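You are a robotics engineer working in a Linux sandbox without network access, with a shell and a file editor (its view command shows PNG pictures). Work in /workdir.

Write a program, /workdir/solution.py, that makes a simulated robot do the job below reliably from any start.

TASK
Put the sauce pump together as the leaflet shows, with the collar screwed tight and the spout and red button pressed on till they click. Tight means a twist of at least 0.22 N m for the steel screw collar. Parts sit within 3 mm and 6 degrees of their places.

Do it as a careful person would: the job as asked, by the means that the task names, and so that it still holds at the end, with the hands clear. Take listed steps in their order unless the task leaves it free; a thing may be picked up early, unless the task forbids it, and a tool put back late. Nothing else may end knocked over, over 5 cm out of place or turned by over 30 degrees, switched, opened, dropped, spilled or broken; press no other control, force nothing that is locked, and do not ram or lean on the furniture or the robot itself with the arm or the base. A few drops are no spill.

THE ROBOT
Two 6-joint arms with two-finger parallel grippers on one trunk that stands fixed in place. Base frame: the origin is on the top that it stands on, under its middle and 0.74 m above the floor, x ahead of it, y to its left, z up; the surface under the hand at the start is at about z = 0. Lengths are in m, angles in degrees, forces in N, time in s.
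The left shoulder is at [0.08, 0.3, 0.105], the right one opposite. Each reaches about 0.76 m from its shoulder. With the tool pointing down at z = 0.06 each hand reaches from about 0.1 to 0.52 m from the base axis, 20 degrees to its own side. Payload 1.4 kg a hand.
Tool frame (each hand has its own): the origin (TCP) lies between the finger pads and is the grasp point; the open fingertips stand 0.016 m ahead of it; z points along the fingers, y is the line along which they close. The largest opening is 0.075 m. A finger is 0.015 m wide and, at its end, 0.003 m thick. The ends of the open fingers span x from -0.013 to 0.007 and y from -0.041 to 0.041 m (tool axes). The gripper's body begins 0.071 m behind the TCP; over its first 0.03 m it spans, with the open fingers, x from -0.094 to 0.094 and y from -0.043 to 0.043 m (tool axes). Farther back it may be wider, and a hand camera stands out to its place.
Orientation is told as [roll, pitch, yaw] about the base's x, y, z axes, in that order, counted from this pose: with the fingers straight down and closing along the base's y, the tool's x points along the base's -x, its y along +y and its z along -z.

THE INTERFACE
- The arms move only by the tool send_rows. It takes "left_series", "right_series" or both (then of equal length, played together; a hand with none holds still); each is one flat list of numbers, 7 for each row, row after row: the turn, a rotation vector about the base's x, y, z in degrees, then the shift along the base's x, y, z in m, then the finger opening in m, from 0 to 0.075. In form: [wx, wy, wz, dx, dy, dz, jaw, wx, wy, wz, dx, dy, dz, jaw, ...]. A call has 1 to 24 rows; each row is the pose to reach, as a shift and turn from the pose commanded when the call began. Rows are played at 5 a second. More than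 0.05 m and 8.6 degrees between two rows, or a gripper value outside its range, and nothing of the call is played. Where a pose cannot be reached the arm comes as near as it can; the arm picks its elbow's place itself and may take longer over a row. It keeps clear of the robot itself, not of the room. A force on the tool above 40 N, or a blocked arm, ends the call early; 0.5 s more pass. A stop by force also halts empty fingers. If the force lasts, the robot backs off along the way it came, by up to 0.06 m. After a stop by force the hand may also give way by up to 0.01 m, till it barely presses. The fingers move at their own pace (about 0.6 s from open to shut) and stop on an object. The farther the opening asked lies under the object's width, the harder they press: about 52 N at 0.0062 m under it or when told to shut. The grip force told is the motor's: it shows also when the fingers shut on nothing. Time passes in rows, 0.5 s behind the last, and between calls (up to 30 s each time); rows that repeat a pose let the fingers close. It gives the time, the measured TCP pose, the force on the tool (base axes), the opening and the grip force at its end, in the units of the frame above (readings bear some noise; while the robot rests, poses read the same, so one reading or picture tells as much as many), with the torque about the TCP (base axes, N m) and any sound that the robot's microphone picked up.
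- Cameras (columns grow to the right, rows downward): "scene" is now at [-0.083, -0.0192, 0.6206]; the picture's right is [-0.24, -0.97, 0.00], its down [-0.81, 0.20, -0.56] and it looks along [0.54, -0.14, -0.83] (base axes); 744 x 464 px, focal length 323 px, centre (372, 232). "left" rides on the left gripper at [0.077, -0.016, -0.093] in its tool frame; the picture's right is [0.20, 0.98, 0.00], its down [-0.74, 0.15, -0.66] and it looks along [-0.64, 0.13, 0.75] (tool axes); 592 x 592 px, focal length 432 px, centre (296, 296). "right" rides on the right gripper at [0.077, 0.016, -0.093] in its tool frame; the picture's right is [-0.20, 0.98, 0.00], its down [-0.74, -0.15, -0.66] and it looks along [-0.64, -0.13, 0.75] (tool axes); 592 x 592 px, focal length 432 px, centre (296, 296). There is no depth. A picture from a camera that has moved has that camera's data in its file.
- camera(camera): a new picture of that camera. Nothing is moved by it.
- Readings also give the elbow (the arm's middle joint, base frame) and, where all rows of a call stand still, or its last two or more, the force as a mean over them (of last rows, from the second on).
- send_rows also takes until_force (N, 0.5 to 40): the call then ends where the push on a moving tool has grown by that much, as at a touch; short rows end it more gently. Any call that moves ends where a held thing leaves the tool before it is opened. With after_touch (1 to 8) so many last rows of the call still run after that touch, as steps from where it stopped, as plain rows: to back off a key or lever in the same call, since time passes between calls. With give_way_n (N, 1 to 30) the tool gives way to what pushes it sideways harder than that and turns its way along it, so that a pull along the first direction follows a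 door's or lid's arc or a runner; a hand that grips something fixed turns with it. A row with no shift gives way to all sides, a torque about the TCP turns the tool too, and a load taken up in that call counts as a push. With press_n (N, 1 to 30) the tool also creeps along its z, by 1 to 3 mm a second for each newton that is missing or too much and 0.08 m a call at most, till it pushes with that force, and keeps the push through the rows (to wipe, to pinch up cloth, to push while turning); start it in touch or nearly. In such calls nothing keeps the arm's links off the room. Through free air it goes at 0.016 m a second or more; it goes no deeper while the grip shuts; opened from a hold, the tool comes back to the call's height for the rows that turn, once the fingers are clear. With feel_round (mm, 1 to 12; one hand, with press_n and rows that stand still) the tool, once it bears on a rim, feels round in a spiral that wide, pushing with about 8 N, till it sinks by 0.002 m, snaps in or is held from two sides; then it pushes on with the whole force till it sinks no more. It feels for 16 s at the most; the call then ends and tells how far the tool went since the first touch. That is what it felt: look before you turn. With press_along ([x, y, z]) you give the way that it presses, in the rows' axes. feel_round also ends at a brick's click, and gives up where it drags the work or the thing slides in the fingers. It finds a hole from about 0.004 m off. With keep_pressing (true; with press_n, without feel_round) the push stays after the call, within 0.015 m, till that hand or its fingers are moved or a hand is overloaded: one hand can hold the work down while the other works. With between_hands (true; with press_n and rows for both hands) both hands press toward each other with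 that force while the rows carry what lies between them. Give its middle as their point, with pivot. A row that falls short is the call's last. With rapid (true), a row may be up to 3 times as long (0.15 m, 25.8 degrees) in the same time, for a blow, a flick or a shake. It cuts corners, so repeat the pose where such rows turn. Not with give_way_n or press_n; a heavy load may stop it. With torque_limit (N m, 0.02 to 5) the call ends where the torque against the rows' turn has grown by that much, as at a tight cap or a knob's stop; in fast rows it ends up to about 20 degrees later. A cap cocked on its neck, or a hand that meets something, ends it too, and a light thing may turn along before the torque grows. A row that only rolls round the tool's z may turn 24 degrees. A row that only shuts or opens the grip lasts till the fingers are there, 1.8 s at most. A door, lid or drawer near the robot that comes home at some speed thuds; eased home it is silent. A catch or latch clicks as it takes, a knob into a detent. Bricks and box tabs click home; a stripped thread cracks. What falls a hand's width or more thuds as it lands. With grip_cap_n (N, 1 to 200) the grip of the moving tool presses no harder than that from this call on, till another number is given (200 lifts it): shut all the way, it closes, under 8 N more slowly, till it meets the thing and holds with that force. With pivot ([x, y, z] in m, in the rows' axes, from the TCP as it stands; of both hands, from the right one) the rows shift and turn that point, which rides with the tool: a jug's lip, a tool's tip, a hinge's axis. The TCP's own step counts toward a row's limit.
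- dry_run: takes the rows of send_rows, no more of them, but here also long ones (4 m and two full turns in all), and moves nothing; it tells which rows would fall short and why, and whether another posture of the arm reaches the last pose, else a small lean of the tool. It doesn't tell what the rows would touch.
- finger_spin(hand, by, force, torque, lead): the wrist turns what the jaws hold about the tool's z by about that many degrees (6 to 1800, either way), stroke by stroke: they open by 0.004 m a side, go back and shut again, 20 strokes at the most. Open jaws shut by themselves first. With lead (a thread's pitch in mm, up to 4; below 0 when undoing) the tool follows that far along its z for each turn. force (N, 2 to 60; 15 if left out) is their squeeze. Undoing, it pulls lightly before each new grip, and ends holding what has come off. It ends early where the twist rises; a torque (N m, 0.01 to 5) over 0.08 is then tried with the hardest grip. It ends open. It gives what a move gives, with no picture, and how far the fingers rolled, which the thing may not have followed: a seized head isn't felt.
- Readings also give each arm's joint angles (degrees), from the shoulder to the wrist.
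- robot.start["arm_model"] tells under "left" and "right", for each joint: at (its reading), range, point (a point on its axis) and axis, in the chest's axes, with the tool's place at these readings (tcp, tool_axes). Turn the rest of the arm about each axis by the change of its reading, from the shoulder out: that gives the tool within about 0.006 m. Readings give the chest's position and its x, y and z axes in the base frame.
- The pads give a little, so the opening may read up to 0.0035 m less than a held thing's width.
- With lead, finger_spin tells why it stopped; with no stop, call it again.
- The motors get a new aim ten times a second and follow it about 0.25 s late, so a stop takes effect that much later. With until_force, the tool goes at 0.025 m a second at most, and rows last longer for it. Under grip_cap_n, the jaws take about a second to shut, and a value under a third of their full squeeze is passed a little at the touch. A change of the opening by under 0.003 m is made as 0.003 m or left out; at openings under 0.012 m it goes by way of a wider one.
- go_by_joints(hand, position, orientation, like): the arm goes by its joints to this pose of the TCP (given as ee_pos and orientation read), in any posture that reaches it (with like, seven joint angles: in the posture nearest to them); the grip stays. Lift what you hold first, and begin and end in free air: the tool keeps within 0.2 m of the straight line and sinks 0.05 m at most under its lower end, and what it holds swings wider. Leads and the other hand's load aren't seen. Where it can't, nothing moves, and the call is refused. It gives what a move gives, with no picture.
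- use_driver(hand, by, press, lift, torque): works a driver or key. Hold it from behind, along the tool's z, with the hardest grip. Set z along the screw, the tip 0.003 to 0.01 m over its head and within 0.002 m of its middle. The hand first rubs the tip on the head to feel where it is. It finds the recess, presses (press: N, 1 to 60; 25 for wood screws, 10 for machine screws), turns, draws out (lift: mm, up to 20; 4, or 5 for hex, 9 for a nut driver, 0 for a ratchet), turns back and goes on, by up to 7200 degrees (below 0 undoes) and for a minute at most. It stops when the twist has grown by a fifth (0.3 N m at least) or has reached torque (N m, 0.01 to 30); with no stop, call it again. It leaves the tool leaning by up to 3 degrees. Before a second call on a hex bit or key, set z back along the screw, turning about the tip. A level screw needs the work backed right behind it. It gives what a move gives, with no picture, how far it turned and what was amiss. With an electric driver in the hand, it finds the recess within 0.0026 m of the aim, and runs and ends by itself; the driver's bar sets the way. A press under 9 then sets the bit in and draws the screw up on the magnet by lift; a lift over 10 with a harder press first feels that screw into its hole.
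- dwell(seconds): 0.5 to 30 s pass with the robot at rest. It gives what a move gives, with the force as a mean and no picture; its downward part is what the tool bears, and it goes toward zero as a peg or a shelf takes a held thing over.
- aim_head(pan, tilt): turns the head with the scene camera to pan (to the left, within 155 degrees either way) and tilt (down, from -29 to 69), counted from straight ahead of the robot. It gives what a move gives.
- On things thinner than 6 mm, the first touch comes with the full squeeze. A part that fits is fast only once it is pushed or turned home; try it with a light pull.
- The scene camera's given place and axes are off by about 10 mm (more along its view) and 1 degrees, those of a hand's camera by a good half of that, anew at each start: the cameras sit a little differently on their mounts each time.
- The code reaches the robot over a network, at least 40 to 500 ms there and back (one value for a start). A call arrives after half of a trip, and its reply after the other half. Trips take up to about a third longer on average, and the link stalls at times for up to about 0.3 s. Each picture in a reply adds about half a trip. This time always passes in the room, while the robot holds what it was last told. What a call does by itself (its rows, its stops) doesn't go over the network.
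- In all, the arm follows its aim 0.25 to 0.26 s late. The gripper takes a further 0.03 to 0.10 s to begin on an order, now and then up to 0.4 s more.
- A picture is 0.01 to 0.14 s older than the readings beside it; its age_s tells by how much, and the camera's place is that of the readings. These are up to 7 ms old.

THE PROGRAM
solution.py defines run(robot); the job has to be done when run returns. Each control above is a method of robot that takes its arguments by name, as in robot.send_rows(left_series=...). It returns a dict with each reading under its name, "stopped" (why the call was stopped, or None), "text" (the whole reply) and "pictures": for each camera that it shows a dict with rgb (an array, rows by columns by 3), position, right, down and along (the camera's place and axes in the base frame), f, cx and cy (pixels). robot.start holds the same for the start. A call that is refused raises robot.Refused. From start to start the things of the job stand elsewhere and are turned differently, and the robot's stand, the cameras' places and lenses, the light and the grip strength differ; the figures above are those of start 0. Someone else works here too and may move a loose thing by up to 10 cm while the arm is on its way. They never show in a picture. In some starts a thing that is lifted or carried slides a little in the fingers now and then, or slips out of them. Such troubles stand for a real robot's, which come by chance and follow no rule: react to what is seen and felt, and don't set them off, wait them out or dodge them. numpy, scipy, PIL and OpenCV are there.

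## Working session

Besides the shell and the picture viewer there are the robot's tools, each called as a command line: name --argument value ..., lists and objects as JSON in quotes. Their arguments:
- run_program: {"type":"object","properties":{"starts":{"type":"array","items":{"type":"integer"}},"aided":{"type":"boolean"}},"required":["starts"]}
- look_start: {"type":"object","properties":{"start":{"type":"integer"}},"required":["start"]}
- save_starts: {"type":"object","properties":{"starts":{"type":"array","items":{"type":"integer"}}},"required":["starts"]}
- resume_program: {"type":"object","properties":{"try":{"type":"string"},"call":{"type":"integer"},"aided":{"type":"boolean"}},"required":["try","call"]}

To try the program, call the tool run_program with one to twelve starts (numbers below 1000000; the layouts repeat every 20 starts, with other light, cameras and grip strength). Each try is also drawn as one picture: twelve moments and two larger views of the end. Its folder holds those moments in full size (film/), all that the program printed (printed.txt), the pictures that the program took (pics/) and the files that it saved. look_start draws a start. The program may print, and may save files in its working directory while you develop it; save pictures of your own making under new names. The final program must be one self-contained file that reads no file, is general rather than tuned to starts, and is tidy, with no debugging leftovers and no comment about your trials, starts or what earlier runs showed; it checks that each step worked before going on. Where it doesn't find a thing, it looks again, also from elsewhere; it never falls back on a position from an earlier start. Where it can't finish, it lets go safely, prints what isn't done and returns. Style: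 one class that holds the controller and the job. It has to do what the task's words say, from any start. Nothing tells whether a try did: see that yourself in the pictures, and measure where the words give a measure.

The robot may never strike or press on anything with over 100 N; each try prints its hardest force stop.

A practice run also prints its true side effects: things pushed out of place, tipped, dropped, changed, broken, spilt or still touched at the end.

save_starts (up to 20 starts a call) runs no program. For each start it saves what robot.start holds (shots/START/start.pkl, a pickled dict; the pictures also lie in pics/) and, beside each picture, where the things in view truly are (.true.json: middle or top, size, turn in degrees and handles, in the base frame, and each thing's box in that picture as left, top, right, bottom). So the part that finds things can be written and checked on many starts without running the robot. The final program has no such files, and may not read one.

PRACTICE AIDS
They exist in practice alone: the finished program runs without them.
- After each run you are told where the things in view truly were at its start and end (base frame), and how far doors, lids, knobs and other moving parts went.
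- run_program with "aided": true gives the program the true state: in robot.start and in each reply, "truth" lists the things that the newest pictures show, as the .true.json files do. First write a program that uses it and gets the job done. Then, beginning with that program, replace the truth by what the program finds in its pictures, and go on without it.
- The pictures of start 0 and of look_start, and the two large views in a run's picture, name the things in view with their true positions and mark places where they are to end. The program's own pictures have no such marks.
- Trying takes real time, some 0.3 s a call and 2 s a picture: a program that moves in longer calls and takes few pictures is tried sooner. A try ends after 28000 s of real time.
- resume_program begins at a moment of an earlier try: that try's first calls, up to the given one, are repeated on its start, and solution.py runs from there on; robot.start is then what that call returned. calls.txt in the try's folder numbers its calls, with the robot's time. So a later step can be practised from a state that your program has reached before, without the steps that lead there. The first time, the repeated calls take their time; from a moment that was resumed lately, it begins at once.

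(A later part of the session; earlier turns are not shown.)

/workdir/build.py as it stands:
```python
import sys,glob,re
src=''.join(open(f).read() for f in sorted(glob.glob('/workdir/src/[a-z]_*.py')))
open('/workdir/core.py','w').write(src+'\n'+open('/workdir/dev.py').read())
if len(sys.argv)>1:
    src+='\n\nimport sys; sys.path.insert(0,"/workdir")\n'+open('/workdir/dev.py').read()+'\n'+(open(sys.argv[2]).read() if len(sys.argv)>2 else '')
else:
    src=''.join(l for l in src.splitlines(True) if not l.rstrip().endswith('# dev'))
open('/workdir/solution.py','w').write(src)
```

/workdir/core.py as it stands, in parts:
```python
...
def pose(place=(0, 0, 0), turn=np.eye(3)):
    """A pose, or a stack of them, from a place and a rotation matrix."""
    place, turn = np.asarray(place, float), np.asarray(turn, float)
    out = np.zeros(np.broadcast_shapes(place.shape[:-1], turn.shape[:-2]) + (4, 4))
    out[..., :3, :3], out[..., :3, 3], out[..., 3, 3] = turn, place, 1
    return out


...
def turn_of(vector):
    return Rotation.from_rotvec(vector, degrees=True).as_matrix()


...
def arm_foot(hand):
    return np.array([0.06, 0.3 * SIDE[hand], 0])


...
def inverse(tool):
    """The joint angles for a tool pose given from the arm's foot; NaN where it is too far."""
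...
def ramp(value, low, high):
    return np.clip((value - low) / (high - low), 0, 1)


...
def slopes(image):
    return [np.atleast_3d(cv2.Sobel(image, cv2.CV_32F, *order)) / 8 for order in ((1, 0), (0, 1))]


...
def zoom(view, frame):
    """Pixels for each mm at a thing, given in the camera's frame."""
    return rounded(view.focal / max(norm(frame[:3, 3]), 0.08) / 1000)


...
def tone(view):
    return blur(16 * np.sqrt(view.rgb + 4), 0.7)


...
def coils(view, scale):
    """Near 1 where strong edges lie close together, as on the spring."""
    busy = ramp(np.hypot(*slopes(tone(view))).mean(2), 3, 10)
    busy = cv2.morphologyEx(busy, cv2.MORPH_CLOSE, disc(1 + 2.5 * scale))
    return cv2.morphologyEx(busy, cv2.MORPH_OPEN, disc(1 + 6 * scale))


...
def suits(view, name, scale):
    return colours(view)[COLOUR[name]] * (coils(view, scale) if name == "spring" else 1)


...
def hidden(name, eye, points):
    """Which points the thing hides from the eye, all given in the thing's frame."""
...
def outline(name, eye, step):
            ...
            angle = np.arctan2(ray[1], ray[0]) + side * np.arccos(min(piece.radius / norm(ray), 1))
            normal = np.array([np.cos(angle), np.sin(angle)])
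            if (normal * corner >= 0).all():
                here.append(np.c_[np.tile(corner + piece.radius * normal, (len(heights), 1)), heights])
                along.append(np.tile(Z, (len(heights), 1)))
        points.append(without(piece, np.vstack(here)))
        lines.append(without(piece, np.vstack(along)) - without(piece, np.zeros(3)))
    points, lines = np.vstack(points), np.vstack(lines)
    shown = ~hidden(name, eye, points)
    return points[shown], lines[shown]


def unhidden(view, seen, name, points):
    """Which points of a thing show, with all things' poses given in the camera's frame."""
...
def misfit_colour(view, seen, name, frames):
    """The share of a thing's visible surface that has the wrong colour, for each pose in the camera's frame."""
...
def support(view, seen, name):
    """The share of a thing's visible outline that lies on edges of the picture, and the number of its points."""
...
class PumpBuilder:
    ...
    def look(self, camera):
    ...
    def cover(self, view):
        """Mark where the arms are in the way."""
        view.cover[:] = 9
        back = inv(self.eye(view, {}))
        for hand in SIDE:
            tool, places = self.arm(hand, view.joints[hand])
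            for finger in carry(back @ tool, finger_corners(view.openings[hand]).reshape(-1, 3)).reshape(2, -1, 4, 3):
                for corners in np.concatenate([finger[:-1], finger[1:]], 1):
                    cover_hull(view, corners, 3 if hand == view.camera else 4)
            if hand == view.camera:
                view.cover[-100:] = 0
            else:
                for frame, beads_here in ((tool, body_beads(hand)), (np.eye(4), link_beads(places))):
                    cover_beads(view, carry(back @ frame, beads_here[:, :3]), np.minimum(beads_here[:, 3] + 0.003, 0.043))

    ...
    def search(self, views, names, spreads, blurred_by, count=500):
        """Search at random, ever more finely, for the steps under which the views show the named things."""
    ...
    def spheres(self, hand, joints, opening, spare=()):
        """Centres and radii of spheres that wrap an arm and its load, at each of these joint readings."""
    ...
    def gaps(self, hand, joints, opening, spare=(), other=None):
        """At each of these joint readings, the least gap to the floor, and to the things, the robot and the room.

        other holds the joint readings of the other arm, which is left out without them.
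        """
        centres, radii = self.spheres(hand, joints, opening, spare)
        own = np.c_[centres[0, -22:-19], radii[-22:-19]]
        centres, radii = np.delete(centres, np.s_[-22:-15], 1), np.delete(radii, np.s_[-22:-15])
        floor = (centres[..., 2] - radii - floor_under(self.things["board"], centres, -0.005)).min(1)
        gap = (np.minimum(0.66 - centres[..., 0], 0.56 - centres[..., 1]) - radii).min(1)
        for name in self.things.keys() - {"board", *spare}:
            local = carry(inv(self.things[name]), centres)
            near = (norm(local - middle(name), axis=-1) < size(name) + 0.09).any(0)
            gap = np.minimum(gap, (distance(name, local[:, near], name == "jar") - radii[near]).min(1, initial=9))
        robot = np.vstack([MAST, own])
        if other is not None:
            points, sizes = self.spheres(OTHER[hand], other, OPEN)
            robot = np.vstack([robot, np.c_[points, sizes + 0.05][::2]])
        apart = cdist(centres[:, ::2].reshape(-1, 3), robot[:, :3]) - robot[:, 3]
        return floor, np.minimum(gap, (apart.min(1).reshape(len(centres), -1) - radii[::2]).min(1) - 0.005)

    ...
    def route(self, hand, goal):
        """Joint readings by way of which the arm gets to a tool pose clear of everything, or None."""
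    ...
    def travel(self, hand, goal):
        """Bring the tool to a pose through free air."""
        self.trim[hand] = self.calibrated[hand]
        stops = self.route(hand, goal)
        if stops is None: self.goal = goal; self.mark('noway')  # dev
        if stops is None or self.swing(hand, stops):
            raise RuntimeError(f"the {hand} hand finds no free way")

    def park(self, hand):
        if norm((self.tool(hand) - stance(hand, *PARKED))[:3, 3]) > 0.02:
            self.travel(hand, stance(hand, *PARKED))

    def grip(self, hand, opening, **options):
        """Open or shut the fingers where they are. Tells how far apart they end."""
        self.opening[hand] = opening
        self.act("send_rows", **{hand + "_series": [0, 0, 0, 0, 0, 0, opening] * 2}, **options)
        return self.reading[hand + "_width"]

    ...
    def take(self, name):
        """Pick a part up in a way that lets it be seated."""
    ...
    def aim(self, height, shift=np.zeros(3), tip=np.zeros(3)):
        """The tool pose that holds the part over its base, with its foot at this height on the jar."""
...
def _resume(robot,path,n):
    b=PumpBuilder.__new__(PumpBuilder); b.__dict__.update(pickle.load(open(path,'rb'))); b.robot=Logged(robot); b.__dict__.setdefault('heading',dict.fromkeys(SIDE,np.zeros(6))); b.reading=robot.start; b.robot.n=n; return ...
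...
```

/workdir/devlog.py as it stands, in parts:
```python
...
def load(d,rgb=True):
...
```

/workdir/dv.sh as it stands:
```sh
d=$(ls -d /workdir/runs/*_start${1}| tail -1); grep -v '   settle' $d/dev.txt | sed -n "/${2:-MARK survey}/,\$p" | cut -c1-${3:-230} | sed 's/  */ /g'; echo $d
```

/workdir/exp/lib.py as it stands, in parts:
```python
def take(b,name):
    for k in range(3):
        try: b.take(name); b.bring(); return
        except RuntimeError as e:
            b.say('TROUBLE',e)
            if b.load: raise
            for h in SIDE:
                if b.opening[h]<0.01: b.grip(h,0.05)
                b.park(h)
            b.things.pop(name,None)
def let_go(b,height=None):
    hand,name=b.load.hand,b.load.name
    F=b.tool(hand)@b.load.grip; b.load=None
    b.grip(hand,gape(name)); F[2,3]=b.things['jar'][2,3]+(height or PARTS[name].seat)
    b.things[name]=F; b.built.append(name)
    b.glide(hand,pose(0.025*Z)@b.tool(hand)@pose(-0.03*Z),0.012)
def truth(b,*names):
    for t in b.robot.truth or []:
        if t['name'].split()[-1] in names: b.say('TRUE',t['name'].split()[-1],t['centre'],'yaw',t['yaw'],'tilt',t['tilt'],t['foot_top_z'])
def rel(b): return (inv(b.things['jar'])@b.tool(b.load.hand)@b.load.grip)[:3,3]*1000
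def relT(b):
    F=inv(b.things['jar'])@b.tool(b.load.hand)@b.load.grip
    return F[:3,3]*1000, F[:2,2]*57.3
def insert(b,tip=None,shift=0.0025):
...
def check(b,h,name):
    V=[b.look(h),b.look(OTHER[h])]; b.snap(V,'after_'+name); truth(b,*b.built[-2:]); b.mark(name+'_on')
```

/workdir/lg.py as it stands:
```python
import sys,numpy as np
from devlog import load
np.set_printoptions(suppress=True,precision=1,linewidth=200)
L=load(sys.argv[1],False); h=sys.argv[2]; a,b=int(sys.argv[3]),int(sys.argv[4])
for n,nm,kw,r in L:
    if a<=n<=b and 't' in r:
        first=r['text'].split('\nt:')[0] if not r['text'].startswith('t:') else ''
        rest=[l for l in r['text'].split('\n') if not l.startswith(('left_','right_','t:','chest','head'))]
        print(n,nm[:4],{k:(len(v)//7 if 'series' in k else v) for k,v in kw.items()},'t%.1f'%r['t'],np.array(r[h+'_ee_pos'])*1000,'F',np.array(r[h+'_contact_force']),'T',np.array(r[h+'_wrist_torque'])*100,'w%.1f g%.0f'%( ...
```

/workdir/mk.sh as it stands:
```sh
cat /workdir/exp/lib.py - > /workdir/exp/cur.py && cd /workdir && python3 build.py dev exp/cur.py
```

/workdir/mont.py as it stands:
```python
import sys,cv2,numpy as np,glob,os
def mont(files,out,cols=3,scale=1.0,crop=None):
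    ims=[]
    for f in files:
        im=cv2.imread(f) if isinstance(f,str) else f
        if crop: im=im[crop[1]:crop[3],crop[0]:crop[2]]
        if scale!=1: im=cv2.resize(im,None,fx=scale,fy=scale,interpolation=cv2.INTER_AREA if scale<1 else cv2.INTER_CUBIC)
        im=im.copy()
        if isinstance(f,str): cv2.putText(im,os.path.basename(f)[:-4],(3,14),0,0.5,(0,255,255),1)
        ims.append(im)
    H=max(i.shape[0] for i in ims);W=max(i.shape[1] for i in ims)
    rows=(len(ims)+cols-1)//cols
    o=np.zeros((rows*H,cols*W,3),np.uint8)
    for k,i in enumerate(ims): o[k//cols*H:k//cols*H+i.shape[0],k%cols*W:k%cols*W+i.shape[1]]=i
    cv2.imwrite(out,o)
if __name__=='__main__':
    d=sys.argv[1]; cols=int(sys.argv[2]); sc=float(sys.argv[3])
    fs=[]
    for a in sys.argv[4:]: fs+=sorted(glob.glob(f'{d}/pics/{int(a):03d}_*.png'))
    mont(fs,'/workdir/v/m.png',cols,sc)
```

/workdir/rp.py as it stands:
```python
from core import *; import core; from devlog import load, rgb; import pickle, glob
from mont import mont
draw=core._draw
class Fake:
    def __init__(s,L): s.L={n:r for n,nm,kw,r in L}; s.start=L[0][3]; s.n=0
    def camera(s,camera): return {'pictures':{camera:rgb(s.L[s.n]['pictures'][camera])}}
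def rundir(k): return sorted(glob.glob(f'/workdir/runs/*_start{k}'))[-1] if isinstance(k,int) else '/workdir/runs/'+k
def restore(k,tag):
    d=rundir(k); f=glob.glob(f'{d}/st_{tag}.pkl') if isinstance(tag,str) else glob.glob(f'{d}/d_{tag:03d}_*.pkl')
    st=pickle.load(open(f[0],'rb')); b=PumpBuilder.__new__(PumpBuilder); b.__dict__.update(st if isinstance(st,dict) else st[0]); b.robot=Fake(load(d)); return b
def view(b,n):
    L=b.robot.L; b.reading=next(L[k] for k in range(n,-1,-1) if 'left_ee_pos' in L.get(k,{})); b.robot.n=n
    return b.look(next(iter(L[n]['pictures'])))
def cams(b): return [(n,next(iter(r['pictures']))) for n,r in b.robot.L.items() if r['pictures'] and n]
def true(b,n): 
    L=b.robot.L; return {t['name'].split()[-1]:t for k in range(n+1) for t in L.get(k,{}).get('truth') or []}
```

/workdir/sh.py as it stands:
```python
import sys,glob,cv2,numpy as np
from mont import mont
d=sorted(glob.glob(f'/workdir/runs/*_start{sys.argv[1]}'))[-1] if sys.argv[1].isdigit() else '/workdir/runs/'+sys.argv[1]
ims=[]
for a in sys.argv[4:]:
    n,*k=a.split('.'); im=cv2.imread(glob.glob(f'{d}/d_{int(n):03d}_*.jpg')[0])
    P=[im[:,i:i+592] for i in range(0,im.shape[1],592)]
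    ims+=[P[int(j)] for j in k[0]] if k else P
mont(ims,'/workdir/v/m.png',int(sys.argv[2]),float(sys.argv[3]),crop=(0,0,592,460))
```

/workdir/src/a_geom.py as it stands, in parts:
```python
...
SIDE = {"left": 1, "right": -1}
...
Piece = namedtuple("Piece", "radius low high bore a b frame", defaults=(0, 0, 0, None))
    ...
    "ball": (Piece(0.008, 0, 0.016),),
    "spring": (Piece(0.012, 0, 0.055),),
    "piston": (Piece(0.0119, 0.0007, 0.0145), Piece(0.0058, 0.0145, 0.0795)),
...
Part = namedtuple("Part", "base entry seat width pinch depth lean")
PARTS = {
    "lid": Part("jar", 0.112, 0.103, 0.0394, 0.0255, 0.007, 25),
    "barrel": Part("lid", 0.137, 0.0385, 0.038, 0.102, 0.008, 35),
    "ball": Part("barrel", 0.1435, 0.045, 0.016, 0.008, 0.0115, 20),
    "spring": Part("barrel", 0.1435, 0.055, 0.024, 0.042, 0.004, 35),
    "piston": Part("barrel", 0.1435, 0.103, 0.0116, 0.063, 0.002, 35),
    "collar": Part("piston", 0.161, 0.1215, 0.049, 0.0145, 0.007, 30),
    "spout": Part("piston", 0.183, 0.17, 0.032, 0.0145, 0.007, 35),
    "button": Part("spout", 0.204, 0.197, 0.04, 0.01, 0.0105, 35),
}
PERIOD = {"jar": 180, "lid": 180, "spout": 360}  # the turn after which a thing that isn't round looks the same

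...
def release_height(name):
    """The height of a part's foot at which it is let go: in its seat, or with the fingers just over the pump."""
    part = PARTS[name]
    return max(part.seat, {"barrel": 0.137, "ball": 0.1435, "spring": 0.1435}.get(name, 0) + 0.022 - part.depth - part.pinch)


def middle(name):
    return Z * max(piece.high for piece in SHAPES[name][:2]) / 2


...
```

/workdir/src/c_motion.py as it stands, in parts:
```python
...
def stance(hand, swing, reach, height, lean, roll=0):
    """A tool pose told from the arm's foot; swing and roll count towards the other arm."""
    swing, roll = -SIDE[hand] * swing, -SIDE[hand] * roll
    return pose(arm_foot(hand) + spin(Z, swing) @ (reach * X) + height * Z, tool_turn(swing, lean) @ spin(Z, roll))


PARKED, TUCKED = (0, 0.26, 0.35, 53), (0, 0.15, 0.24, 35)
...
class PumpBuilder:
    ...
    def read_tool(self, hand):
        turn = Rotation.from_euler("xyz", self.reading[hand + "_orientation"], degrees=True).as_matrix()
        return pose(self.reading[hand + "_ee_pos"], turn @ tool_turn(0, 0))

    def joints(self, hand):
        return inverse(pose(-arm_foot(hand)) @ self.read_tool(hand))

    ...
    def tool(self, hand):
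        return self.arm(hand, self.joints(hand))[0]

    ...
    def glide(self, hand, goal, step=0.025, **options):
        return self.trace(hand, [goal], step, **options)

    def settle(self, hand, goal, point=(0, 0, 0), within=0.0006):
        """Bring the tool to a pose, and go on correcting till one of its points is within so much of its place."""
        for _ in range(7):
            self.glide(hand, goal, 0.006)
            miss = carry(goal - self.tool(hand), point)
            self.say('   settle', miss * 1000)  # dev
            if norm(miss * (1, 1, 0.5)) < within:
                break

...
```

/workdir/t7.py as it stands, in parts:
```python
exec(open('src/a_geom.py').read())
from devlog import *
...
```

```bash
cd /workdir && python3 sh.py 14 3 0.9 92 138 152.0 156 && grep -A8 -E '^\[(43|83) ' runs/018_start14/dev.txt | cut -c1-100; python3 lg.py runs/018_start14 left 157 158 400
```

```text
[43 72s] steer miss [ 0.9  0.  -0.3] [-0.1 -0.  -0. ] grip [ 0. -0. -0.] [-0.  0.  0.] jar [ 0.1 -0.
[44 74s]    settle [-0.3  1.3  0.1]
[45 74s]    settle [ 0.9 -1.2  1.6]
[46 76s]    settle [-0.5  1.6 -1.2]
[47 76s]    settle [-0.  -1.2 -0.1]
[48 77s]    settle [-0.8  0.6  0.4]
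[49 78s]    settle [-0.4  0.1  0.3]
[51 78s] steer miss [ 0.3 -3.1 -1.7] [-0.1 -0.1  0.2] grip [ 0.  0. -0.] [0. 0. 0.] jar [-0.2 -1.4] 
[52 80s]    settle [ 0.1  1.3 -0.8]
--
[83 121s] steer miss [2.8 1.6 0.4] [-0.  -0.1 -0. ] grip [ 0.4 -0.  -0.2] [ 0.   0.3 -0. ] jar [1.  
[84 122s]    settle [0.5 0.4 0.5]
[85 123s]    settle [-0.4  1.5 -0.9]
[86 124s]    settle [ 0.5 -1.3 -0.5]
[87 125s]    settle [-0.2  1.6 -1.6]
[88 126s]    settle [-0.3 -2.   2.1]
[89 127s]    settle [0.9 0.5 0.9]
[90 128s]    settle [-0.9  1.1 -1.3]
[92 128s] steer miss [-2.5  0.8 -1. ] [0.5 0.4 0. ] grip [-0.1 -0.   0. ] [ 0.  -0.1 -0. ] jar [-0.4
157 send {'left_series': 5} t207.9 [197.8 187.7  97.3] F [-0.4 -1.2  0. ] T [-1.  3. -1.] w54.0 g0  left hand out of reach, approached as far as the arm can: row 1 (row 1: the arm would meet the robot's body; short by 0.014 m and 1.0 degrees) left joints allow a turn about the tool's z of: [0.0, -120.0]
158 send {'left_series': 12} t208.6 [197.8 187.7  97.3] F [ 0.5 -0.9  0.1] T [-1.  0. -1.] w54.0 g0  left hand out of reach, approached as far as the arm can: row 1 (row 1: the arm would meet the robot's body; short by 0.007 m and 0.0 degrees) left joints allow a turn about the tool's z of: [0.0, -120.0]
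```

View /workdir/v/m.png

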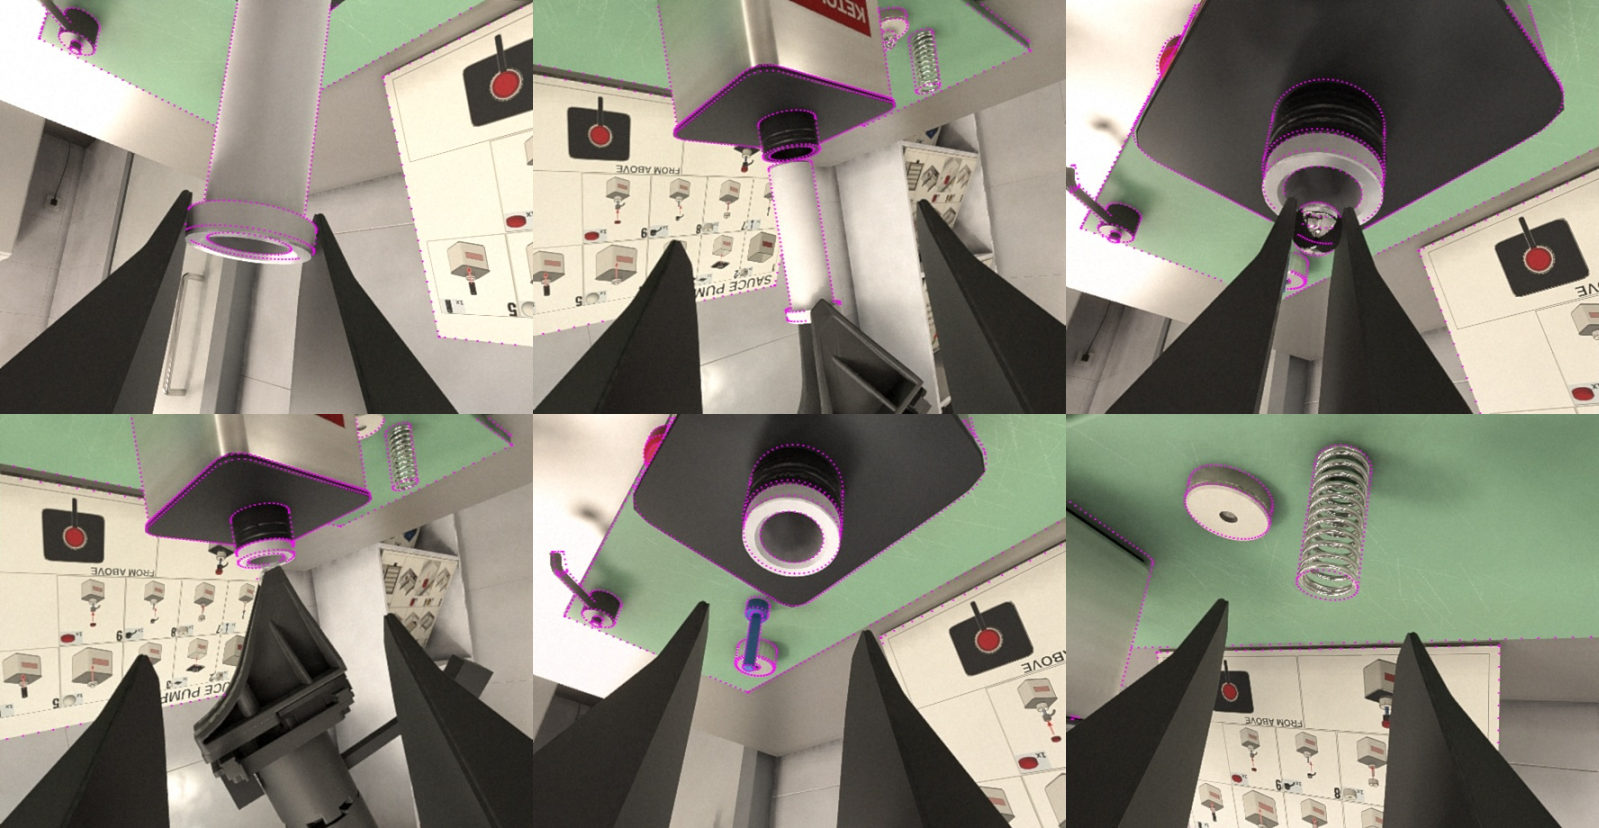

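```bash
cd /workdir && export OMP_NUM_THREADS=1 OPENBLAS_NUM_THREADS=1 && python3 build.py && cat > t_x.py <<'E'
from rp import *
np.set_printoptions(precision=2)
b=restore(14,'barrel_on'); L=load(rundir(14),False)
h='left'; b.reading=L[0][3]; cmd=b.read_tool(h); q0=b.joints(h); c0=q0
for n,nm,kw,r in L[1:150]:
    if nm=='send_rows' and h+'_series' in kw:
        row=np.array(kw[h+'_series'][-7:]); cmd=pose(cmd[:3,3]+row[3:6],turn_of(row[:3])@cmd[:3,:3])
        b.reading=r; q=b.joints(h); c=inverse(pose(-arm_foot(h))@cmd)
        if 43<n<58 or 83<n<100: print(n,'dcmd',c-c0,'dq',q-q0,'err',c-q)
        q0,c0=q,c
b.reading=L[157][3]; print(b.joints(h), b.gaps(h,b.joints(h)[None],0.054))
c,r=b.spheres(h,b.joints(h)[None],0.054); c=c[0]
for i in range(-22,-8):
    d=norm(c[:-22]-c[i],axis=1)-r[:-22]-r[i]; k=d.argmin(); print(i,(c[i]*1000).round(),round(d[k]*1000),k,len(c)-22,(c[k]*1000).round(), 'wrist',((norm(c[-4:]-c[i],axis=1)-r[-4:]-r[i])*1000).round())
E
python3 t_x.py
```

```text
44 dcmd [ 0.16 -0.07  0.54 -0.57 -0.42  0.14] dq [ 0.14  0.09  0.03 -0.37 -0.1  -0.03] err [ 0.22 -0.14 -0.05 -0.47 -0.19  0.43]
45 dcmd [ 0.02 -0.51  0.14  0.44 -0.    0.17] dq [ 0.07 -0.06  0.27  0.31 -0.28  0.48] err [ 0.17 -0.59 -0.19 -0.33  0.09  0.12]
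46 dcmd [-0.06 -0.09 -0.48 -0.53  0.61 -0.55] dq [-0.14 -0.25 -0.08 -0.59  0.38 -0.31] err [ 0.25 -0.44 -0.59 -0.27  0.32 -0.12]
47 dcmd [ 0.08  0.5  -0.06  0.75 -0.41 -0.01] dq [ 0.13  0.06  0.03  0.57  0.   -0.14] err [ 0.19  0.01 -0.67 -0.08 -0.1   0.01]
48 dcmd [-0.05  0.09 -0.07 -0.48 -0.11  0.38] dq [-0.02  0.19 -0.08 -0.32  0.01 -0.09] err [ 0.16 -0.09 -0.66 -0.25 -0.21  0.47]
49 dcmd [-0.03 -0.45 -0.01  0.48 -0.11  0.22] dq [ 0.02 -0.07  0.03  0.07 -0.16  0.4 ] err [ 0.11 -0.47 -0.7   0.17 -0.17  0.3 ]
52 dcmd [-0.44  0.88 -0.23 -0.65  0.6  -0.62] dq [-0.38  0.94 -0.99  0.11  0.39 -0.55] err [ 0.04 -0.53  0.06 -0.6   0.04  0.23]
53 dcmd [ 0.34 -0.76  1.08 -0.42 -0.45  0.4 ] dq [ 0.3  -0.5   1.11 -0.52 -0.31  0.47] err [ 0.08 -0.79  0.03 -0.5  -0.1   0.16]
54 dcmd [-0.37  0.46 -0.74  0.41  0.52 -0.53] dq [-0.08  0.06 -0.28  0.23  0.02 -0.07] err [-0.21 -0.38 -0.43 -0.33  0.4  -0.29]
55 dcmd [-0.09  0.05 -0.1  -0.47  0.17 -0.22] dq [-0.14 -0.01 -0.34 -0.38  0.31 -0.33] err [-0.16 -0.33 -0.19 -0.41  0.25 -0.19]
56 dcmd [ 0.06  0.05  0.58  0.58 -0.48  0.34] dq [ 0.02  0.02  0.42  0.44 -0.23 -0.09] err [-0.12 -0.3  -0.02 -0.28 -0.    0.23]
57 dcmd [ 0.03  0.03 -0.54 -0.53  0.07  0.19] dq [-0.    0.12 -0.35 -0.11  0.02  0.32] err [-0.09 -0.39 -0.21 -0.7   0.06  0.1 ]
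84 dcmd [ 0.53 -0.08  0.03 -0.02 -0.31  0.68] dq [ 0.45 -0.01  0.04 -0.03 -0.13  0.04] err [ 0.13 -0.25 -0.37 -0.25 -0.23  0.24]
85 dcmd [ 0.08 -0.07 -0.    0.   -0.18  0.4 ] dq [ 0.02 -0.12  0.01 -0.29 -0.14  0.35] err [ 0.19 -0.2  -0.38  0.04 -0.27  0.28]
86 dcmd [ 0.05  0.05 -0.02  0.62 -0.03  0.05] dq [ 0.08  0.03 -0.2   0.67 -0.05  0.07] err [ 0.16 -0.18 -0.2  -0.01 -0.25  0.27]
87 dcmd [-0.03  0.02  0.19 -0.7   0.02 -0.02] dq [-0.18 -0.1   0.15 -0.65  0.15 -0.06] err [ 0.31 -0.06 -0.16 -0.06 -0.38  0.31]
88 dcmd [ 0.15  0.48  0.03  0.6  -0.12  0.05] dq [ 0.35  0.54 -0.25  0.81 -0.19  0.12] err [ 0.11 -0.11  0.13 -0.28 -0.31  0.24]
89 dcmd [-0.39 -0.77  0.29 -0.87  0.06 -0.07] dq [-0.24 -0.09 -0.   -0.31 -0.19  0.14] err [-0.05 -0.79  0.42 -0.83 -0.07  0.03]
90 dcmd [ 0.03 -0.32  0.29 -0.23  0.58 -0.44] dq [-0.05 -0.66  0.64 -0.77  0.5  -0.29] err [ 0.04 -0.45  0.07 -0.3   0.01 -0.12]
93 dcmd [-0.22  0.83 -1.01  1.16  0.03 -0.26] dq [-0.11  0.38 -0.74  0.96  0.05 -0.09] err [-0.07 -0.   -0.2  -0.09 -0.01 -0.29]
94 dcmd [-0.11  0.09  0.45 -0.44 -0.02 -0.17] dq [-0.11 -0.02  0.14 -0.22  0.01 -0.01] err [-0.07  0.11  0.11 -0.31 -0.04 -0.45]
95 dcmd [ 0.    0.11 -0.05  0.42 -0.03 -0.16] dq [-0.01  0.01  0.13  0.16  0.04 -0.51] err [-0.06  0.21 -0.07 -0.05 -0.11 -0.1 ]
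96 dcmd [ 0.01  0.1  -0.54 -0.05 -0.07  0.59] dq [ 0.08  0.5  -0.61  0.11 -0.17  0.4 ] err [-0.13 -0.19 -0.   -0.21 -0.01  0.09]
97 dcmd [-0.07 -0.76  0.79 -0.48  0.1  -0.05] dq [-0.06 -0.05  0.06 -0.01 -0.02  0.03] err [-0.14 -0.9   0.73 -0.68  0.11  0.  ]
98 dcmd [-0.01 -0.34  0.36 -0.15  0.13 -0.32] dq [-0.04 -0.81  0.9  -0.49  0.08 -0.11] err [-0.12 -0.44  0.19 -0.34  0.15 -0.21]
99 dcmd [ 0.03  0.81 -0.88  0.65  0.04  0.03] dq [ 0.11  0.13 -0.19  0.25 -0.06  0.09] err [-0.2   0.24 -0.5   0.06  0.25 -0.27]
[-42.91 -40.81  49.25  52.41   6.18  -8.3 ] (array([0.08]), array([0.02]))
-22 [ 54. 291.   0.] 86 239 251 [ 74. 229. 144.] wrist [246. 246. 222. 201.]
-21 [ 54. 291.  54.] 40 239 251 [ 74. 229. 144.] wrist [194. 194. 172. 153.]
-20 [ 54. 291. 108.] 3 239 251 [ 74. 229. 144.] wrist [143. 143. 123. 108.]
-19 [ 54. 291. 108.] 3 239 251 [ 74. 229. 144.] wrist [143. 143. 123. 108.]
-18 [ 36. 308. 136.] 32 239 251 [ 74. 229. 144.] wrist [141. 141. 126. 118.]
-17 [ 18. 325. 165.] 57 239 251 [ 74. 229. 144.] wrist [130. 130. 122. 120.]
-16 [ -0. 342. 193.] 87 239 251 [ 74. 229. 144.] wrist [126. 126. 124. 129.]
-15 [-18. 359. 222.] 121 239 251 [ 74. 229. 144.] wrist [129. 129. 133. 144.]
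-14 [-36. 376. 250.] 156 239 251 [ 74. 229. 144.] wrist [138. 138. 148. 164.]
-13 [-54. 393. 278.] 191 250 251 [141. 209. 271.] wrist [153. 153. 168. 188.]
-12 [-72. 410. 307.] 218 250 251 [141. 209. 271.] wrist [172. 172. 192. 215.]
-11 [-72. 410. 307.] 218 250 251 [141. 209. 271.] wrist [172. 172. 192. 215.]
-10 [-46. 386. 311.] 183 250 251 [141. 209. 271.] wrist [136. 136. 156. 180.]
-9 [-20. 361. 314.] 148 250 251 [141. 209. 271.] wrist [100. 100. 121. 145.]
```

```bash
cd /workdir && export OMP_NUM_THREADS=1 OPENBLAS_NUM_THREADS=1 && cat > t_x.py <<'E'
from rp import *
b=restore(14,156); print(cams(b)[-30:])
v=view(b,155) if 'left' in b.robot.L[155]['pictures'] else view(b,154)
seen=b.seen(v); sc=zoom(v,seen['spring']); print(sc,support(v,seen,'spring'),misfit_colour(v,seen,'spring',seen['spring']))
im=draw(b,v,['spring'],sc=1)
g=lambda a:cv2.cvtColor(np.uint8(np.clip(a*255,0,255)),cv2.COLOR_GRAY2BGR)
busy=ramp(np.hypot(*slopes(tone(v))).mean(2),3,10)
ims=[im,g(busy),g(coils(v,sc)),g(suits(v,'spring',sc))]
mont([i[0:260,230:420] for i in ims],'v/m.png',4,2)
E
python3 t_x.py
```

```text
[(133, 'left'), (134, 'right'), (137, 'left'), (138, 'right'), (151, 'left'), (152, 'right'), (155, 'left'), (156, 'scene'), (168, 'scene'), (170, 'left'), (171, 'scene'), (173, 'left'), (174, 'scene'), (176, 'left'), (177, 'scene'), (179, 'left'), (180, 'scene'), (182, 'left'), (183, 'scene'), (185, 'scene'), (187, 'left'), (188, 'scene'), (190, 'left'), (191, 'scene'), (193, 'left'), (194, 'scene'), (196, 'left'), (197, 'scene'), (199, 'left'), (200, 'scene')]
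2.0 (0.5619870382756238, 109) 0.20317
```

View /workdir/v/m.png

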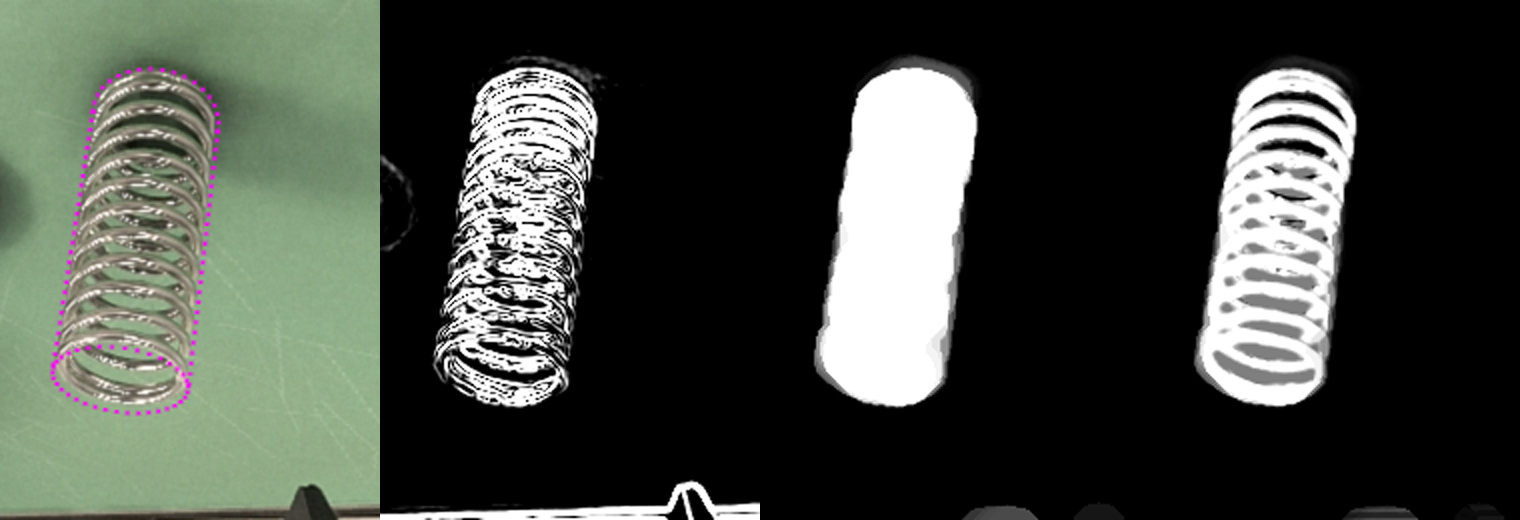

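```bash
cd /workdir && cat > ed.py <<'E'
def sub(f,a,b):
    import glob
    f=glob.glob(f'/workdir/src/{f}_*.py')[0] if len(f)==1 else f
    s=open(f).read(); assert s.count(a)==1,(f,a,s.count(a)); open(f,'w').write(s.replace(a,b))
def meth(f,name,new):
    """replace a method or function"""
    import glob,re
    f=glob.glob(f'/workdir/src/{f}_*.py')[0] if len(f)==1 else f
    s=open(f).read(); m=re.search(r'^( *)def '+name+r'\(',s,re.M); ind=m.group(1)
    e=re.search(r'\n\n+(?='+(ind+r'\S|\S' if ind else r'\S')+')',s[m.start():]); end=m.start()+e.start() if e else len(s.rstrip('\n'))
    open(f,'w').write(s[:m.start()]+new.strip('\n')+s[end:] if new else s[:m.start()]+s[end:].lstrip('\n'))
E
python3 - <<'E'
from ed import *
sub('a','"spring": (Piece(0.012, 0, 0.055),),','"spring": (Piece(0.0116, 0.0003, 0.0543),),')
sub('b','''    shown = ~hidden(name, eye, points)
''','''    shown = ~hidden(name, eye, points)
    if name == "spring":  # only its silhouette counts
        facing = (points - middle(name)) * (eye - points)
        shown &= (facing[:, :2].sum(1) < 1e-6) | (facing[:, 2] < 0)
''')
sub('e','''own = np.c_[centres[0, -22:-19], radii[-22:-19]]''','''own = np.c_[centres[0, -22:-19], radii[-22:-19] + 0.01]''')
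sub('e','''        apart = cdist(centres[:, ::2].reshape(-1, 3), robot[:, :3]) - robot[:, 3]
        return floor, np.minimum(gap, (apart.min(1).reshape(len(centres), -1) - radii[::2]).min(1) - 0.005)''','''        few = (radii > 0) | (np.arange(len(radii)) % 3 == 0)
        apart = cdist(centres[:, few].reshape(-1, 3), robot[:, :3]) - robot[:, 3]
        return floor, np.minimum(gap, (apart.min(1).reshape(len(centres), -1) - radii[few]).min(1) - 0.005)''')
sub('e','''np.c_[points, sizes + 0.05][::2]])''','''np.c_[points, sizes + 0.05][(sizes > 0) | (np.arange(len(sizes)) % 3 == 0)]])''')
sub('a','''0.112, 0.103, 0.0394''','''0.112, 0.104, 0.0394''')
sub('a','''"lid", 0.137, 0.0385''','''"lid", 0.138, 0.041''')
s=open('src/a_geom.py').read().replace('0.1435','0.146').replace('{"barrel": 0.137','{"barrel": 0.138'); open('src/a_geom.py','w').write(s)
sub('c','within=0.0006','within=0.0009')
E
python3 lg.py runs/018_start14 left 147 150 400
sh mk.sh <<'E'
def run(robot):
    b=_resume(robot,'/workdir/runs/018_start14/st_ball_on.pkl',152)
    for n in ('lid','barrel'): b.things[n][2,3]=0.012+PARTS[n].seat
    for name in ('spring','piston'):
        take(b,name); h=b.load.hand; truth(b,name); b.mark(name+'_over')
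        insert(b)
        let_go(b); check(b,h,name)
    b.park('left'); b.park('right'); b.look('scene'); truth(b,'piston','spring')
E
```

```text
147 send {'left_series': 2} t194.5 [235.2 -30.7 171.1] F [-0.6  1.2 -0.4] T [-1.  1.  1.] w14.0 g58  left joints allow a turn about the tool's z of: [120.0, -120.0]
148 send {'left_series': 2} t195.4 [233.9 -29.9 168.3] F [-0.2 -0.2  0.5] T [ 3.  3. -1.] w14.0 g58  left joints allow a turn about the tool's z of: [120.0, -120.0]
149 send {'left_series': 2} t196.6 [234.3 -30.3 169. ] F [ 1.  -0.5 -0.3] T [ 0.  0. -2.] w45.9 g0  left joints allow a turn about the tool's z of: [120.0, -120.0] heard: thud
150 send {'left_series': 6} t198.1 [229.4 -21.4 217. ] F [-0.5  1.2 -0.8] T [ 0. -2. -1.] w45.9 g0  left hand out of reach, approached as far as the arm can: row 5 (row 5: joint 4 at its end (1 is at the shoulder); short by 0.006 m and 0.0 degrees) left joints allow a turn about the tool's z of: [120.0, -120.0]
```

resume_program --try "018_start14" --call 152 --aided true

```text
start 14: the program ran to its end; ended at 300 s after 71 calls; force stops 0; side effects: none; picture: runs/019_start14/film.png
truly, at the start (base frame, m): steel pump jar middle [0.223, -0.048, 0.068], turned -89.0 degrees; black pump lid middle [0.345, 0.122, 0.029], turned -89.0 degrees; white pump barrel middle [0.287, 0.227, 0.065], turned -168.0 degrees; steel valve ball middle [0.225, 0.104, 0.03], turned -89.0 degrees; steel spring middle [0.22, 0.164, 0.04], turned 73.0 degrees; blue piston middle [0.329, -0.241, 0.052], turned -111.0 degrees; steel screw collar middle [0.381, -0.312, 0.025], turned -135.0 degrees; black pump spout middle [0.185, -0.338, 0.029], turned -130.0 degrees; red push button middle [0.191, -0.152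, 0.02], turned -68.0 degrees; ball rest middle [0.225, 0.104, 0.018], turned -89.0 degrees; green prep board middle [0.304, -0.045, 0.006], turned -89.0 degrees; sauce pump leaflet middle [0.559, 0.024, 0.133], turned -89.0 degrees
truly, at the end (base frame, m): steel pump jar middle [0.223, -0.048, 0.068], turned -89.0 degrees; black pump lid middle [0.223, -0.048, 0.133], turned -89.0 degrees; white pump barrel middle [0.223, -0.047, 0.106], turned 136.0 degrees; blue piston middle [0.223, -0.046, 0.17], turned -71.0 degrees; steel screw collar middle [0.381, -0.312, 0.025], turned -135.0 degrees; black pump spout middle [0.185, -0.338, 0.029], turned -130.0 degrees; red push button middle [0.191, -0.152, 0.02], turned -68.0 degrees; ball rest middle [0.226, 0.103, 0.017], turned -91.0 degrees; green prep board middle [0.304, -0.045, 0.006], turned -89.0 degrees; sauce pump leaflet middle [0.559, 0.024, 0.133], turned -89.0 degrees
```

```bash
cd /workdir && sh dv.sh 14 take
```

```text
[152 198s] take spring left 0.97 lean 35
[152 198s] MARK noway
[152 198s] TROUBLE the right hand finds no free way
[155 206s] find spring (23, 1.0)
[155 206s] take spring left 0.97 lean 35
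[158 210s] seen 0.78 [0.5 0.5 0. ] [ 0.1 -0.1 -0. -0.1 0.2 -0. 0.9 0.2 -0.2]
[161 216s] shut tcp [219.5 163.1 56.6] F [-0.5 0.4 -0. ] T [0. 1. 4.] w 22.4 g 58 | 
[163 220s] watch right 1.0 60.0 50.0 0.27 0.88
[166 225s] steer miss [ -0.1 -2.1 -16.4] [ 0.7 1.7 -0. ] grip [ 0.7 -0.1 -2.7] [-0.6 -1.1 0.4] jar [0.2 0.1] tool [ 0.9 1.7 -0.7] [57 67 70 68]
[175 234s] steer miss [-0.3 0.6 0.3] [ 1.1 1.1 -0. ] grip [-0.2 0.1 0.3] [-0.2 -1.5 0.1] jar [0. 0.] tool [-0.3 -0.4 0. ] [58 72 71 61]
[175 234s] TRUE spring [0.223, -0.049, 0.191] yaw 24.0 tilt 1 [0.163, 0.219]
[175 234s] MARK spring_over
[175 234s] d [-0.9 -0.5 -0. ]
[182 242s] over [ 2. 1.2 150.4] [-6.2 -3.6]
[183 244s] dip tcp [223.4 -47. 200.3] F [-0.3 0.2 1.7] T [1. 1. 1.] w 22.4 g 57 | 
[183 244s] [ 2.6 1.2 145.6] [-6.4 -3.8]
[184 245s] dip tcp [221.6 -43.2 197.1] F [-0.4 -0.7 0.9] T [-3. -2. -1.] w 22.4 g 58 | 
[184 245s] [ -1.4 -0.6 142.5] [-6.1 -3.6]
[185 246s] dip tcp [224.4 -46.3 195.6] F [-0.8 1.6 -0.6] T [-1. -3. 3.] w 22.4 g 58 | 
[185 246s] [ -2.9 -0.2 140.8] [ 0. -0.6]
[186 247s] dip tcp [225.1 -47.2 193.4] F [-0.6 0. -0.8] T [ 3. -3. -1.] w 22.4 g 58 | 
[186 247s] [ -2. 0.5 138.6] [ 0.1 -0.4]
[187 249s] deep tcp [225.9 -47.2 177.3] F [ 0.4 -0.2 0.7] T [ 4. -2. 2.] w 22.4 g 58 | 
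[187 249s] [ -2.1 1. 122.5] [ 0.3 -0.2]
[191 252s] TRUE spring [0.222, -0.048, 0.103] yaw 24.0 tilt 0 [0.075, 0.13]
[191 252s] MARK spring_on
[191 252s] take piston right 1.0 lean 35
[195 259s] seen 0.87 [ 0.8 -0.1 0. ] [-0. -0.1 -0.1 -0.2 0.4 0.3 1.1 0.4 0. ]
[198 264s] shut tcp [ 330.8 -242.8 76.2] F [-0.2 0.1 0.5] T [-2. -2. 2.] w 10.5 g 58 | 
[200 268s] watch left 1.0 -50.0 50.0 0.27 0.98
[203 273s] steer miss [ 0.3 -3.7 -15.2] [-0.4 0.4 0. ] grip [-0.2 0.3 -1. ] [-0.1 -0.5 0.1] jar [-0.1 0.1] tool [-1.1 3.4 -0.8] [85 77 75 70]
[206 277s] steer miss [-1. -0.3 -0.1] [-0.1 0.5 0. ] grip [-0. -0.1 -0.1] [ 0.1 -0.2 -0.1] jar [-0.1 -0.1] tool [0.4 0.2 0.2] [85 82 74 61]
[210 280s] steer miss [-0.3 -0.1 -0.3] [ 0.1 -0.2 0. ] grip [ 0. -0. 0.] [ 0. 0.1 -0. ] jar [-0. 0.3] tool [ 0.6 -0.3 0.3] [85 81 74 60]
[210 280s] TRUE piston [0.223, -0.048, 0.204] yaw -71.0 tilt 1 [0.164, 0.244]
[210 280s] MARK piston_over
[210 280s] d [ 0.8 -0.6 -0. ]
[211 282s] over [ -2.3 1.4 149.5] [ 5.5 -4.1]
[212 283s] dip tcp [220.1 -51.5 218.1] F [0.5 0.1 0.4] T [-1. 4. 1.] w 10.5 g 58 | 
[212 283s] [ -2.1 0.8 143.3] [ 5.6 -4.3]
[213 284s] dip tcp [218.2 -53.3 216.6] F [0.6 0.5 1.3] T [ 0. -2. 0.] w 10.5 g 59 | 
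[213 284s] [ -0.4 -1.1 141.8] [ 5.7 -4.4]
[214 286s] dip tcp [222.2 -48.7 213. ] F [-0.9 -1.7 -3.6] T [ 4. -10. 0.] w 10.5 g 58 | 
[214 286s] [ 0.8 -1.5 137.8] [ 0.4 -0.2]
[215 287s] dip tcp [223.2 -47.4 211.1] F [-0.1 0. 0. ] T [-3. 1. -1.] w 10.5 g 58 | 
[215 287s] [ -0.2 -0.6 135.9] [ 0.2 -0.1]
[216 289s] deep tcp [223.3 -47.4 194.9] F [-1.2 -1.6 8.7] T [-22. 18. -1.] w 10.5 g 58 | 
[216 289s] [ -2.7 0.9 119.8] [ 2.4 -1.4]
[220 292s] TRUE piston [0.223, -0.046, 0.17] yaw -71.0 tilt 0 [0.13, 0.21]
[220 292s] MARK piston_on
[223 300s] TRUE piston [0.223, -0.046, 0.17] yaw -71.0 tilt 0 [0.13, 0.21]
/workdir/runs/019_start14
```

```bash
cd /workdir && python3 - <<'E'
from ed import *
s=open('src/a_geom.py').read()
i=s.index('PARTS = {'); j=s.index('PERIOD = {')
s=s[:i]+'''PARTS = {
    "lid": Part("jar", 0.112, 0.104, 0.0394, 0.0255, 0.007, 25),
    "barrel": Part("lid", 0.138, 0.041, 0.038, 0.102, 0.008, 35),
    "ball": Part("barrel", 0.146, 0.047, 0.016, 0.008, 0.0115, 20),
    "spring": Part("barrel", 0.146, 0.063, 0.024, 0.042, 0.004, 35),
    "piston": Part("barrel", 0.146, 0.118, 0.0116, 0.063, 0.002, 35),
    "collar": Part("piston", 0.198, 0.1225, 0.049, 0.0145, 0.007, 30),
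    "spout": Part("piston", 0.198, 0.185, 0.032, 0.0145, 0.007, 35),
    "button": Part("spout", 0.219, 0.212, 0.04, 0.01, 0.0105, 35),
}
'''+s[j:]
open('src/a_geom.py','w').write(s)
meth('f','park','''
    def park(self, *hands):
        """Bring these hands out of the way, in whichever order is free."""
        away = [hand for hand in hands if norm((self.tool(hand) - stance(hand, *PARKED))[:3, 3]) > 0.02]
        for hand in sorted(away, key=lambda hand: self.route(hand, stance(hand, *PARKED)) is None):
            self.travel(hand, stance(hand, *PARKED))
''')
sub('f','''        for hand in SIDE:
            self.park(hand)
        scene''','''        self.park(*SIDE)
        scene''')
sub('exp/lib.py','''def take(b,name):
''','''def take(b,name):
    b.park(*SIDE)
''')
E
cat >> exp/lib.py <<'E'
def pics(b,tag): b.snap([b.look('left'),b.look('right')],tag)
E
sh mk.sh <<'E'
def run(robot):
    b=_resume(robot,'/workdir/runs/019_start14/st_piston_on.pkl',223)
    for n in ('spring','piston'): b.things[n]=pose((*b.things['barrel'][:2,3],0.012+PARTS[n].seat))
    name='collar'
    take(b,name); h=b.load.hand; truth(b,name); b.mark(name+'_over')
    b.glide(h,b.aim(0.18),0.006); b.settle(h,b.aim(0.178),b.load.grip[:3,3]); b.say('over',*relT(b)); pics(b,'c1'); truth(b,name,'piston'); b.mark('c1')
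    for z in (0.172,0.166,0.155,0.145,0.138,0.132):
        b.glide(h,b.aim(z),0.003,touching=True); b.tell(h,'dip'); b.say(z,*relT(b))
        if rel(b)[2]>z*1000+8: break
    pics(b,'c2'); truth(b,name,'piston'); b.mark('c2')
E
```

```text
(no output)
```

resume_program --try "019_start14" --call 223 --aided true

```text
start 14: the program ran to its end; ended at 335 s after 27 calls; force stops 0; side effects: pump collar is still touched; picture: runs/020_start14/film.png
truly, at the start (base frame, m): steel pump jar middle [0.223, -0.048, 0.068], turned -89.0 degrees; black pump lid middle [0.345, 0.122, 0.029], turned -89.0 degrees; white pump barrel middle [0.287, 0.227, 0.065], turned -168.0 degrees; steel valve ball middle [0.225, 0.104, 0.03], turned -89.0 degrees; steel spring middle [0.22, 0.164, 0.04], turned 73.0 degrees; blue piston middle [0.329, -0.241, 0.052], turned -111.0 degrees; steel screw collar middle [0.381, -0.312, 0.025], turned -135.0 degrees; black pump spout middle [0.185, -0.338, 0.029], turned -130.0 degrees; red push button middle [0.191, -0.152, 0.02], turned -68.0 degrees; ball rest middle [0.225, 0.104, 0.018], turned -89.0 degrees; green prep board middle [0.304, -0.045, 0.006], turned -89.0 degrees; sauce pump leaflet middle [0.559, 0.024, 0.133], turned -89.0 degrees
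truly, at the end (base frame, m): steel pump jar middle [0.223, -0.048, 0.068], turned -89.0 degrees; black pump lid middle [0.224, -0.048, 0.134], turned -89.0 degrees; blue piston middle [0.224, -0.047, 0.171], turned -69.0 degrees; steel screw collar middle [0.224, -0.048, 0.16], turned -83.0 degrees; black pump spout middle [0.185, -0.338, 0.029], turned -130.0 degrees; red push button middle [0.191, -0.152, 0.02], turned -68.0 degrees; green prep board middle [0.304, -0.045, 0.006], turned -89.0 degrees; ball rest middle [0.226, 0.103, 0.017], turned -91.0 degrees; sauce pump leaflet middle [0.559, 0.024, 0.133], turned -89.0 degrees
```

```bash
cd /workdir && sh dv.sh 14 take
```

```text
[223 300s] take collar right 0.95 lean 35
[226 303s] seen 0.82 [-0.5 0.2 0. ] [ 0.5 -0.1 -0.1 -0.1 0.4 -0.1 1.3 -0. 0. ]
[230 309s] shut tcp [ 379.3 -314.9 31.9] F [ 0.5 -0.3 0.3] T [ 2. -3. -1.] w 48.1 g 58 | 
[232 315s] watch left 1.0 -60.0 50.0 0.27 0.93
[235 319s] steer miss [ -1.6 0.7 -14.8] [0.5 1.1 0. ] grip [ 0.4 0.1 -0.1] [ 0.5 0. -0.4] jar [ 0.5 -0.2] tool [-0.2 2.1 -0.8] [74 52 85 83]
[238 322s] steer miss [-0.5 -0.4 0.2] [ 0.4 -0.1 -0. ] grip [-0.1 -0. 0.1] [-0. 0. 0.] jar [ 0.3 -0.1] tool [0.5 0.1 0.2] [74 65 95 89]
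[238 322s] TRUE collar [0.224, -0.046, 0.229] yaw -83.0 tilt 1 [0.216, 0.242]
[238 322s] MARK collar_over
[240 326s] over [ -0.9 0.3 177.9] [0.1 0. ]
[242 326s] TRUE piston [0.223, -0.046, 0.17] yaw -71.0 tilt 0 [0.13, 0.21]
[242 326s] TRUE collar [0.223, -0.047, 0.202] yaw -83.0 tilt 0 [0.189, 0.215]
[242 326s] MARK c1
[243 327s] dip tcp [222.7 -49.7 204.4] F [-0.4 0.7 -0.2] T [-4. 1. -1.] w 48.1 g 58 | 
[243 327s] 0.172 [ -0.4 -0.1 172.4] [ 0.2 -0. ]
[244 329s] dip tcp [223.1 -50.3 198. ] F [-1.2 1. -0.1] T [-3. -3. -4.] w 48.1 g 58 | 
[244 329s] 0.166 [ 0.3 0.2 165.9] [0.1 0. ]
[245 330s] dip tcp [222.7 -50.7 187.1] F [0.2 0.5 0. ] T [-4. 2. 0.] w 48.1 g 58 | 
[245 330s] 0.155 [ 0.6 -0.2 155.1] [ 0.2 -0. ]
[246 332s] dip tcp [223.4 -49.9 177.2] F [ 0.9 0.5 -0.5] T [-2. 1. -2.] w 48.1 g 57 | 
[246 332s] 0.145 [ -0.2 0.6 145.2] [ 0.3 -0.1]
[247 333s] dip tcp [223.4 -50.1 170.2] F [-0.2 1.1 1. ] T [-5. 0. 0.] w 48.1 g 58 | 
[247 333s] 0.138 [ 0. 0.6 138.2] [0.2 0. ]
[248 334s] dip tcp [223.1 -50.1 167.6] F [0. 1. 2.1] T [-27. -2. -2.] w 48.1 g 57 | 
[248 334s] 0.132 [ -0.1 0.3 135.6] [ 0.6 -0.3]
[250 334s] TRUE piston [0.224, -0.047, 0.171] yaw -69.0 tilt 1 [0.13, 0.211]
[250 334s] TRUE collar [0.224, -0.048, 0.16] yaw -83.0 tilt 1 [0.146, 0.173]
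[250 334s] MARK c2
/workdir/runs/020_start14
```

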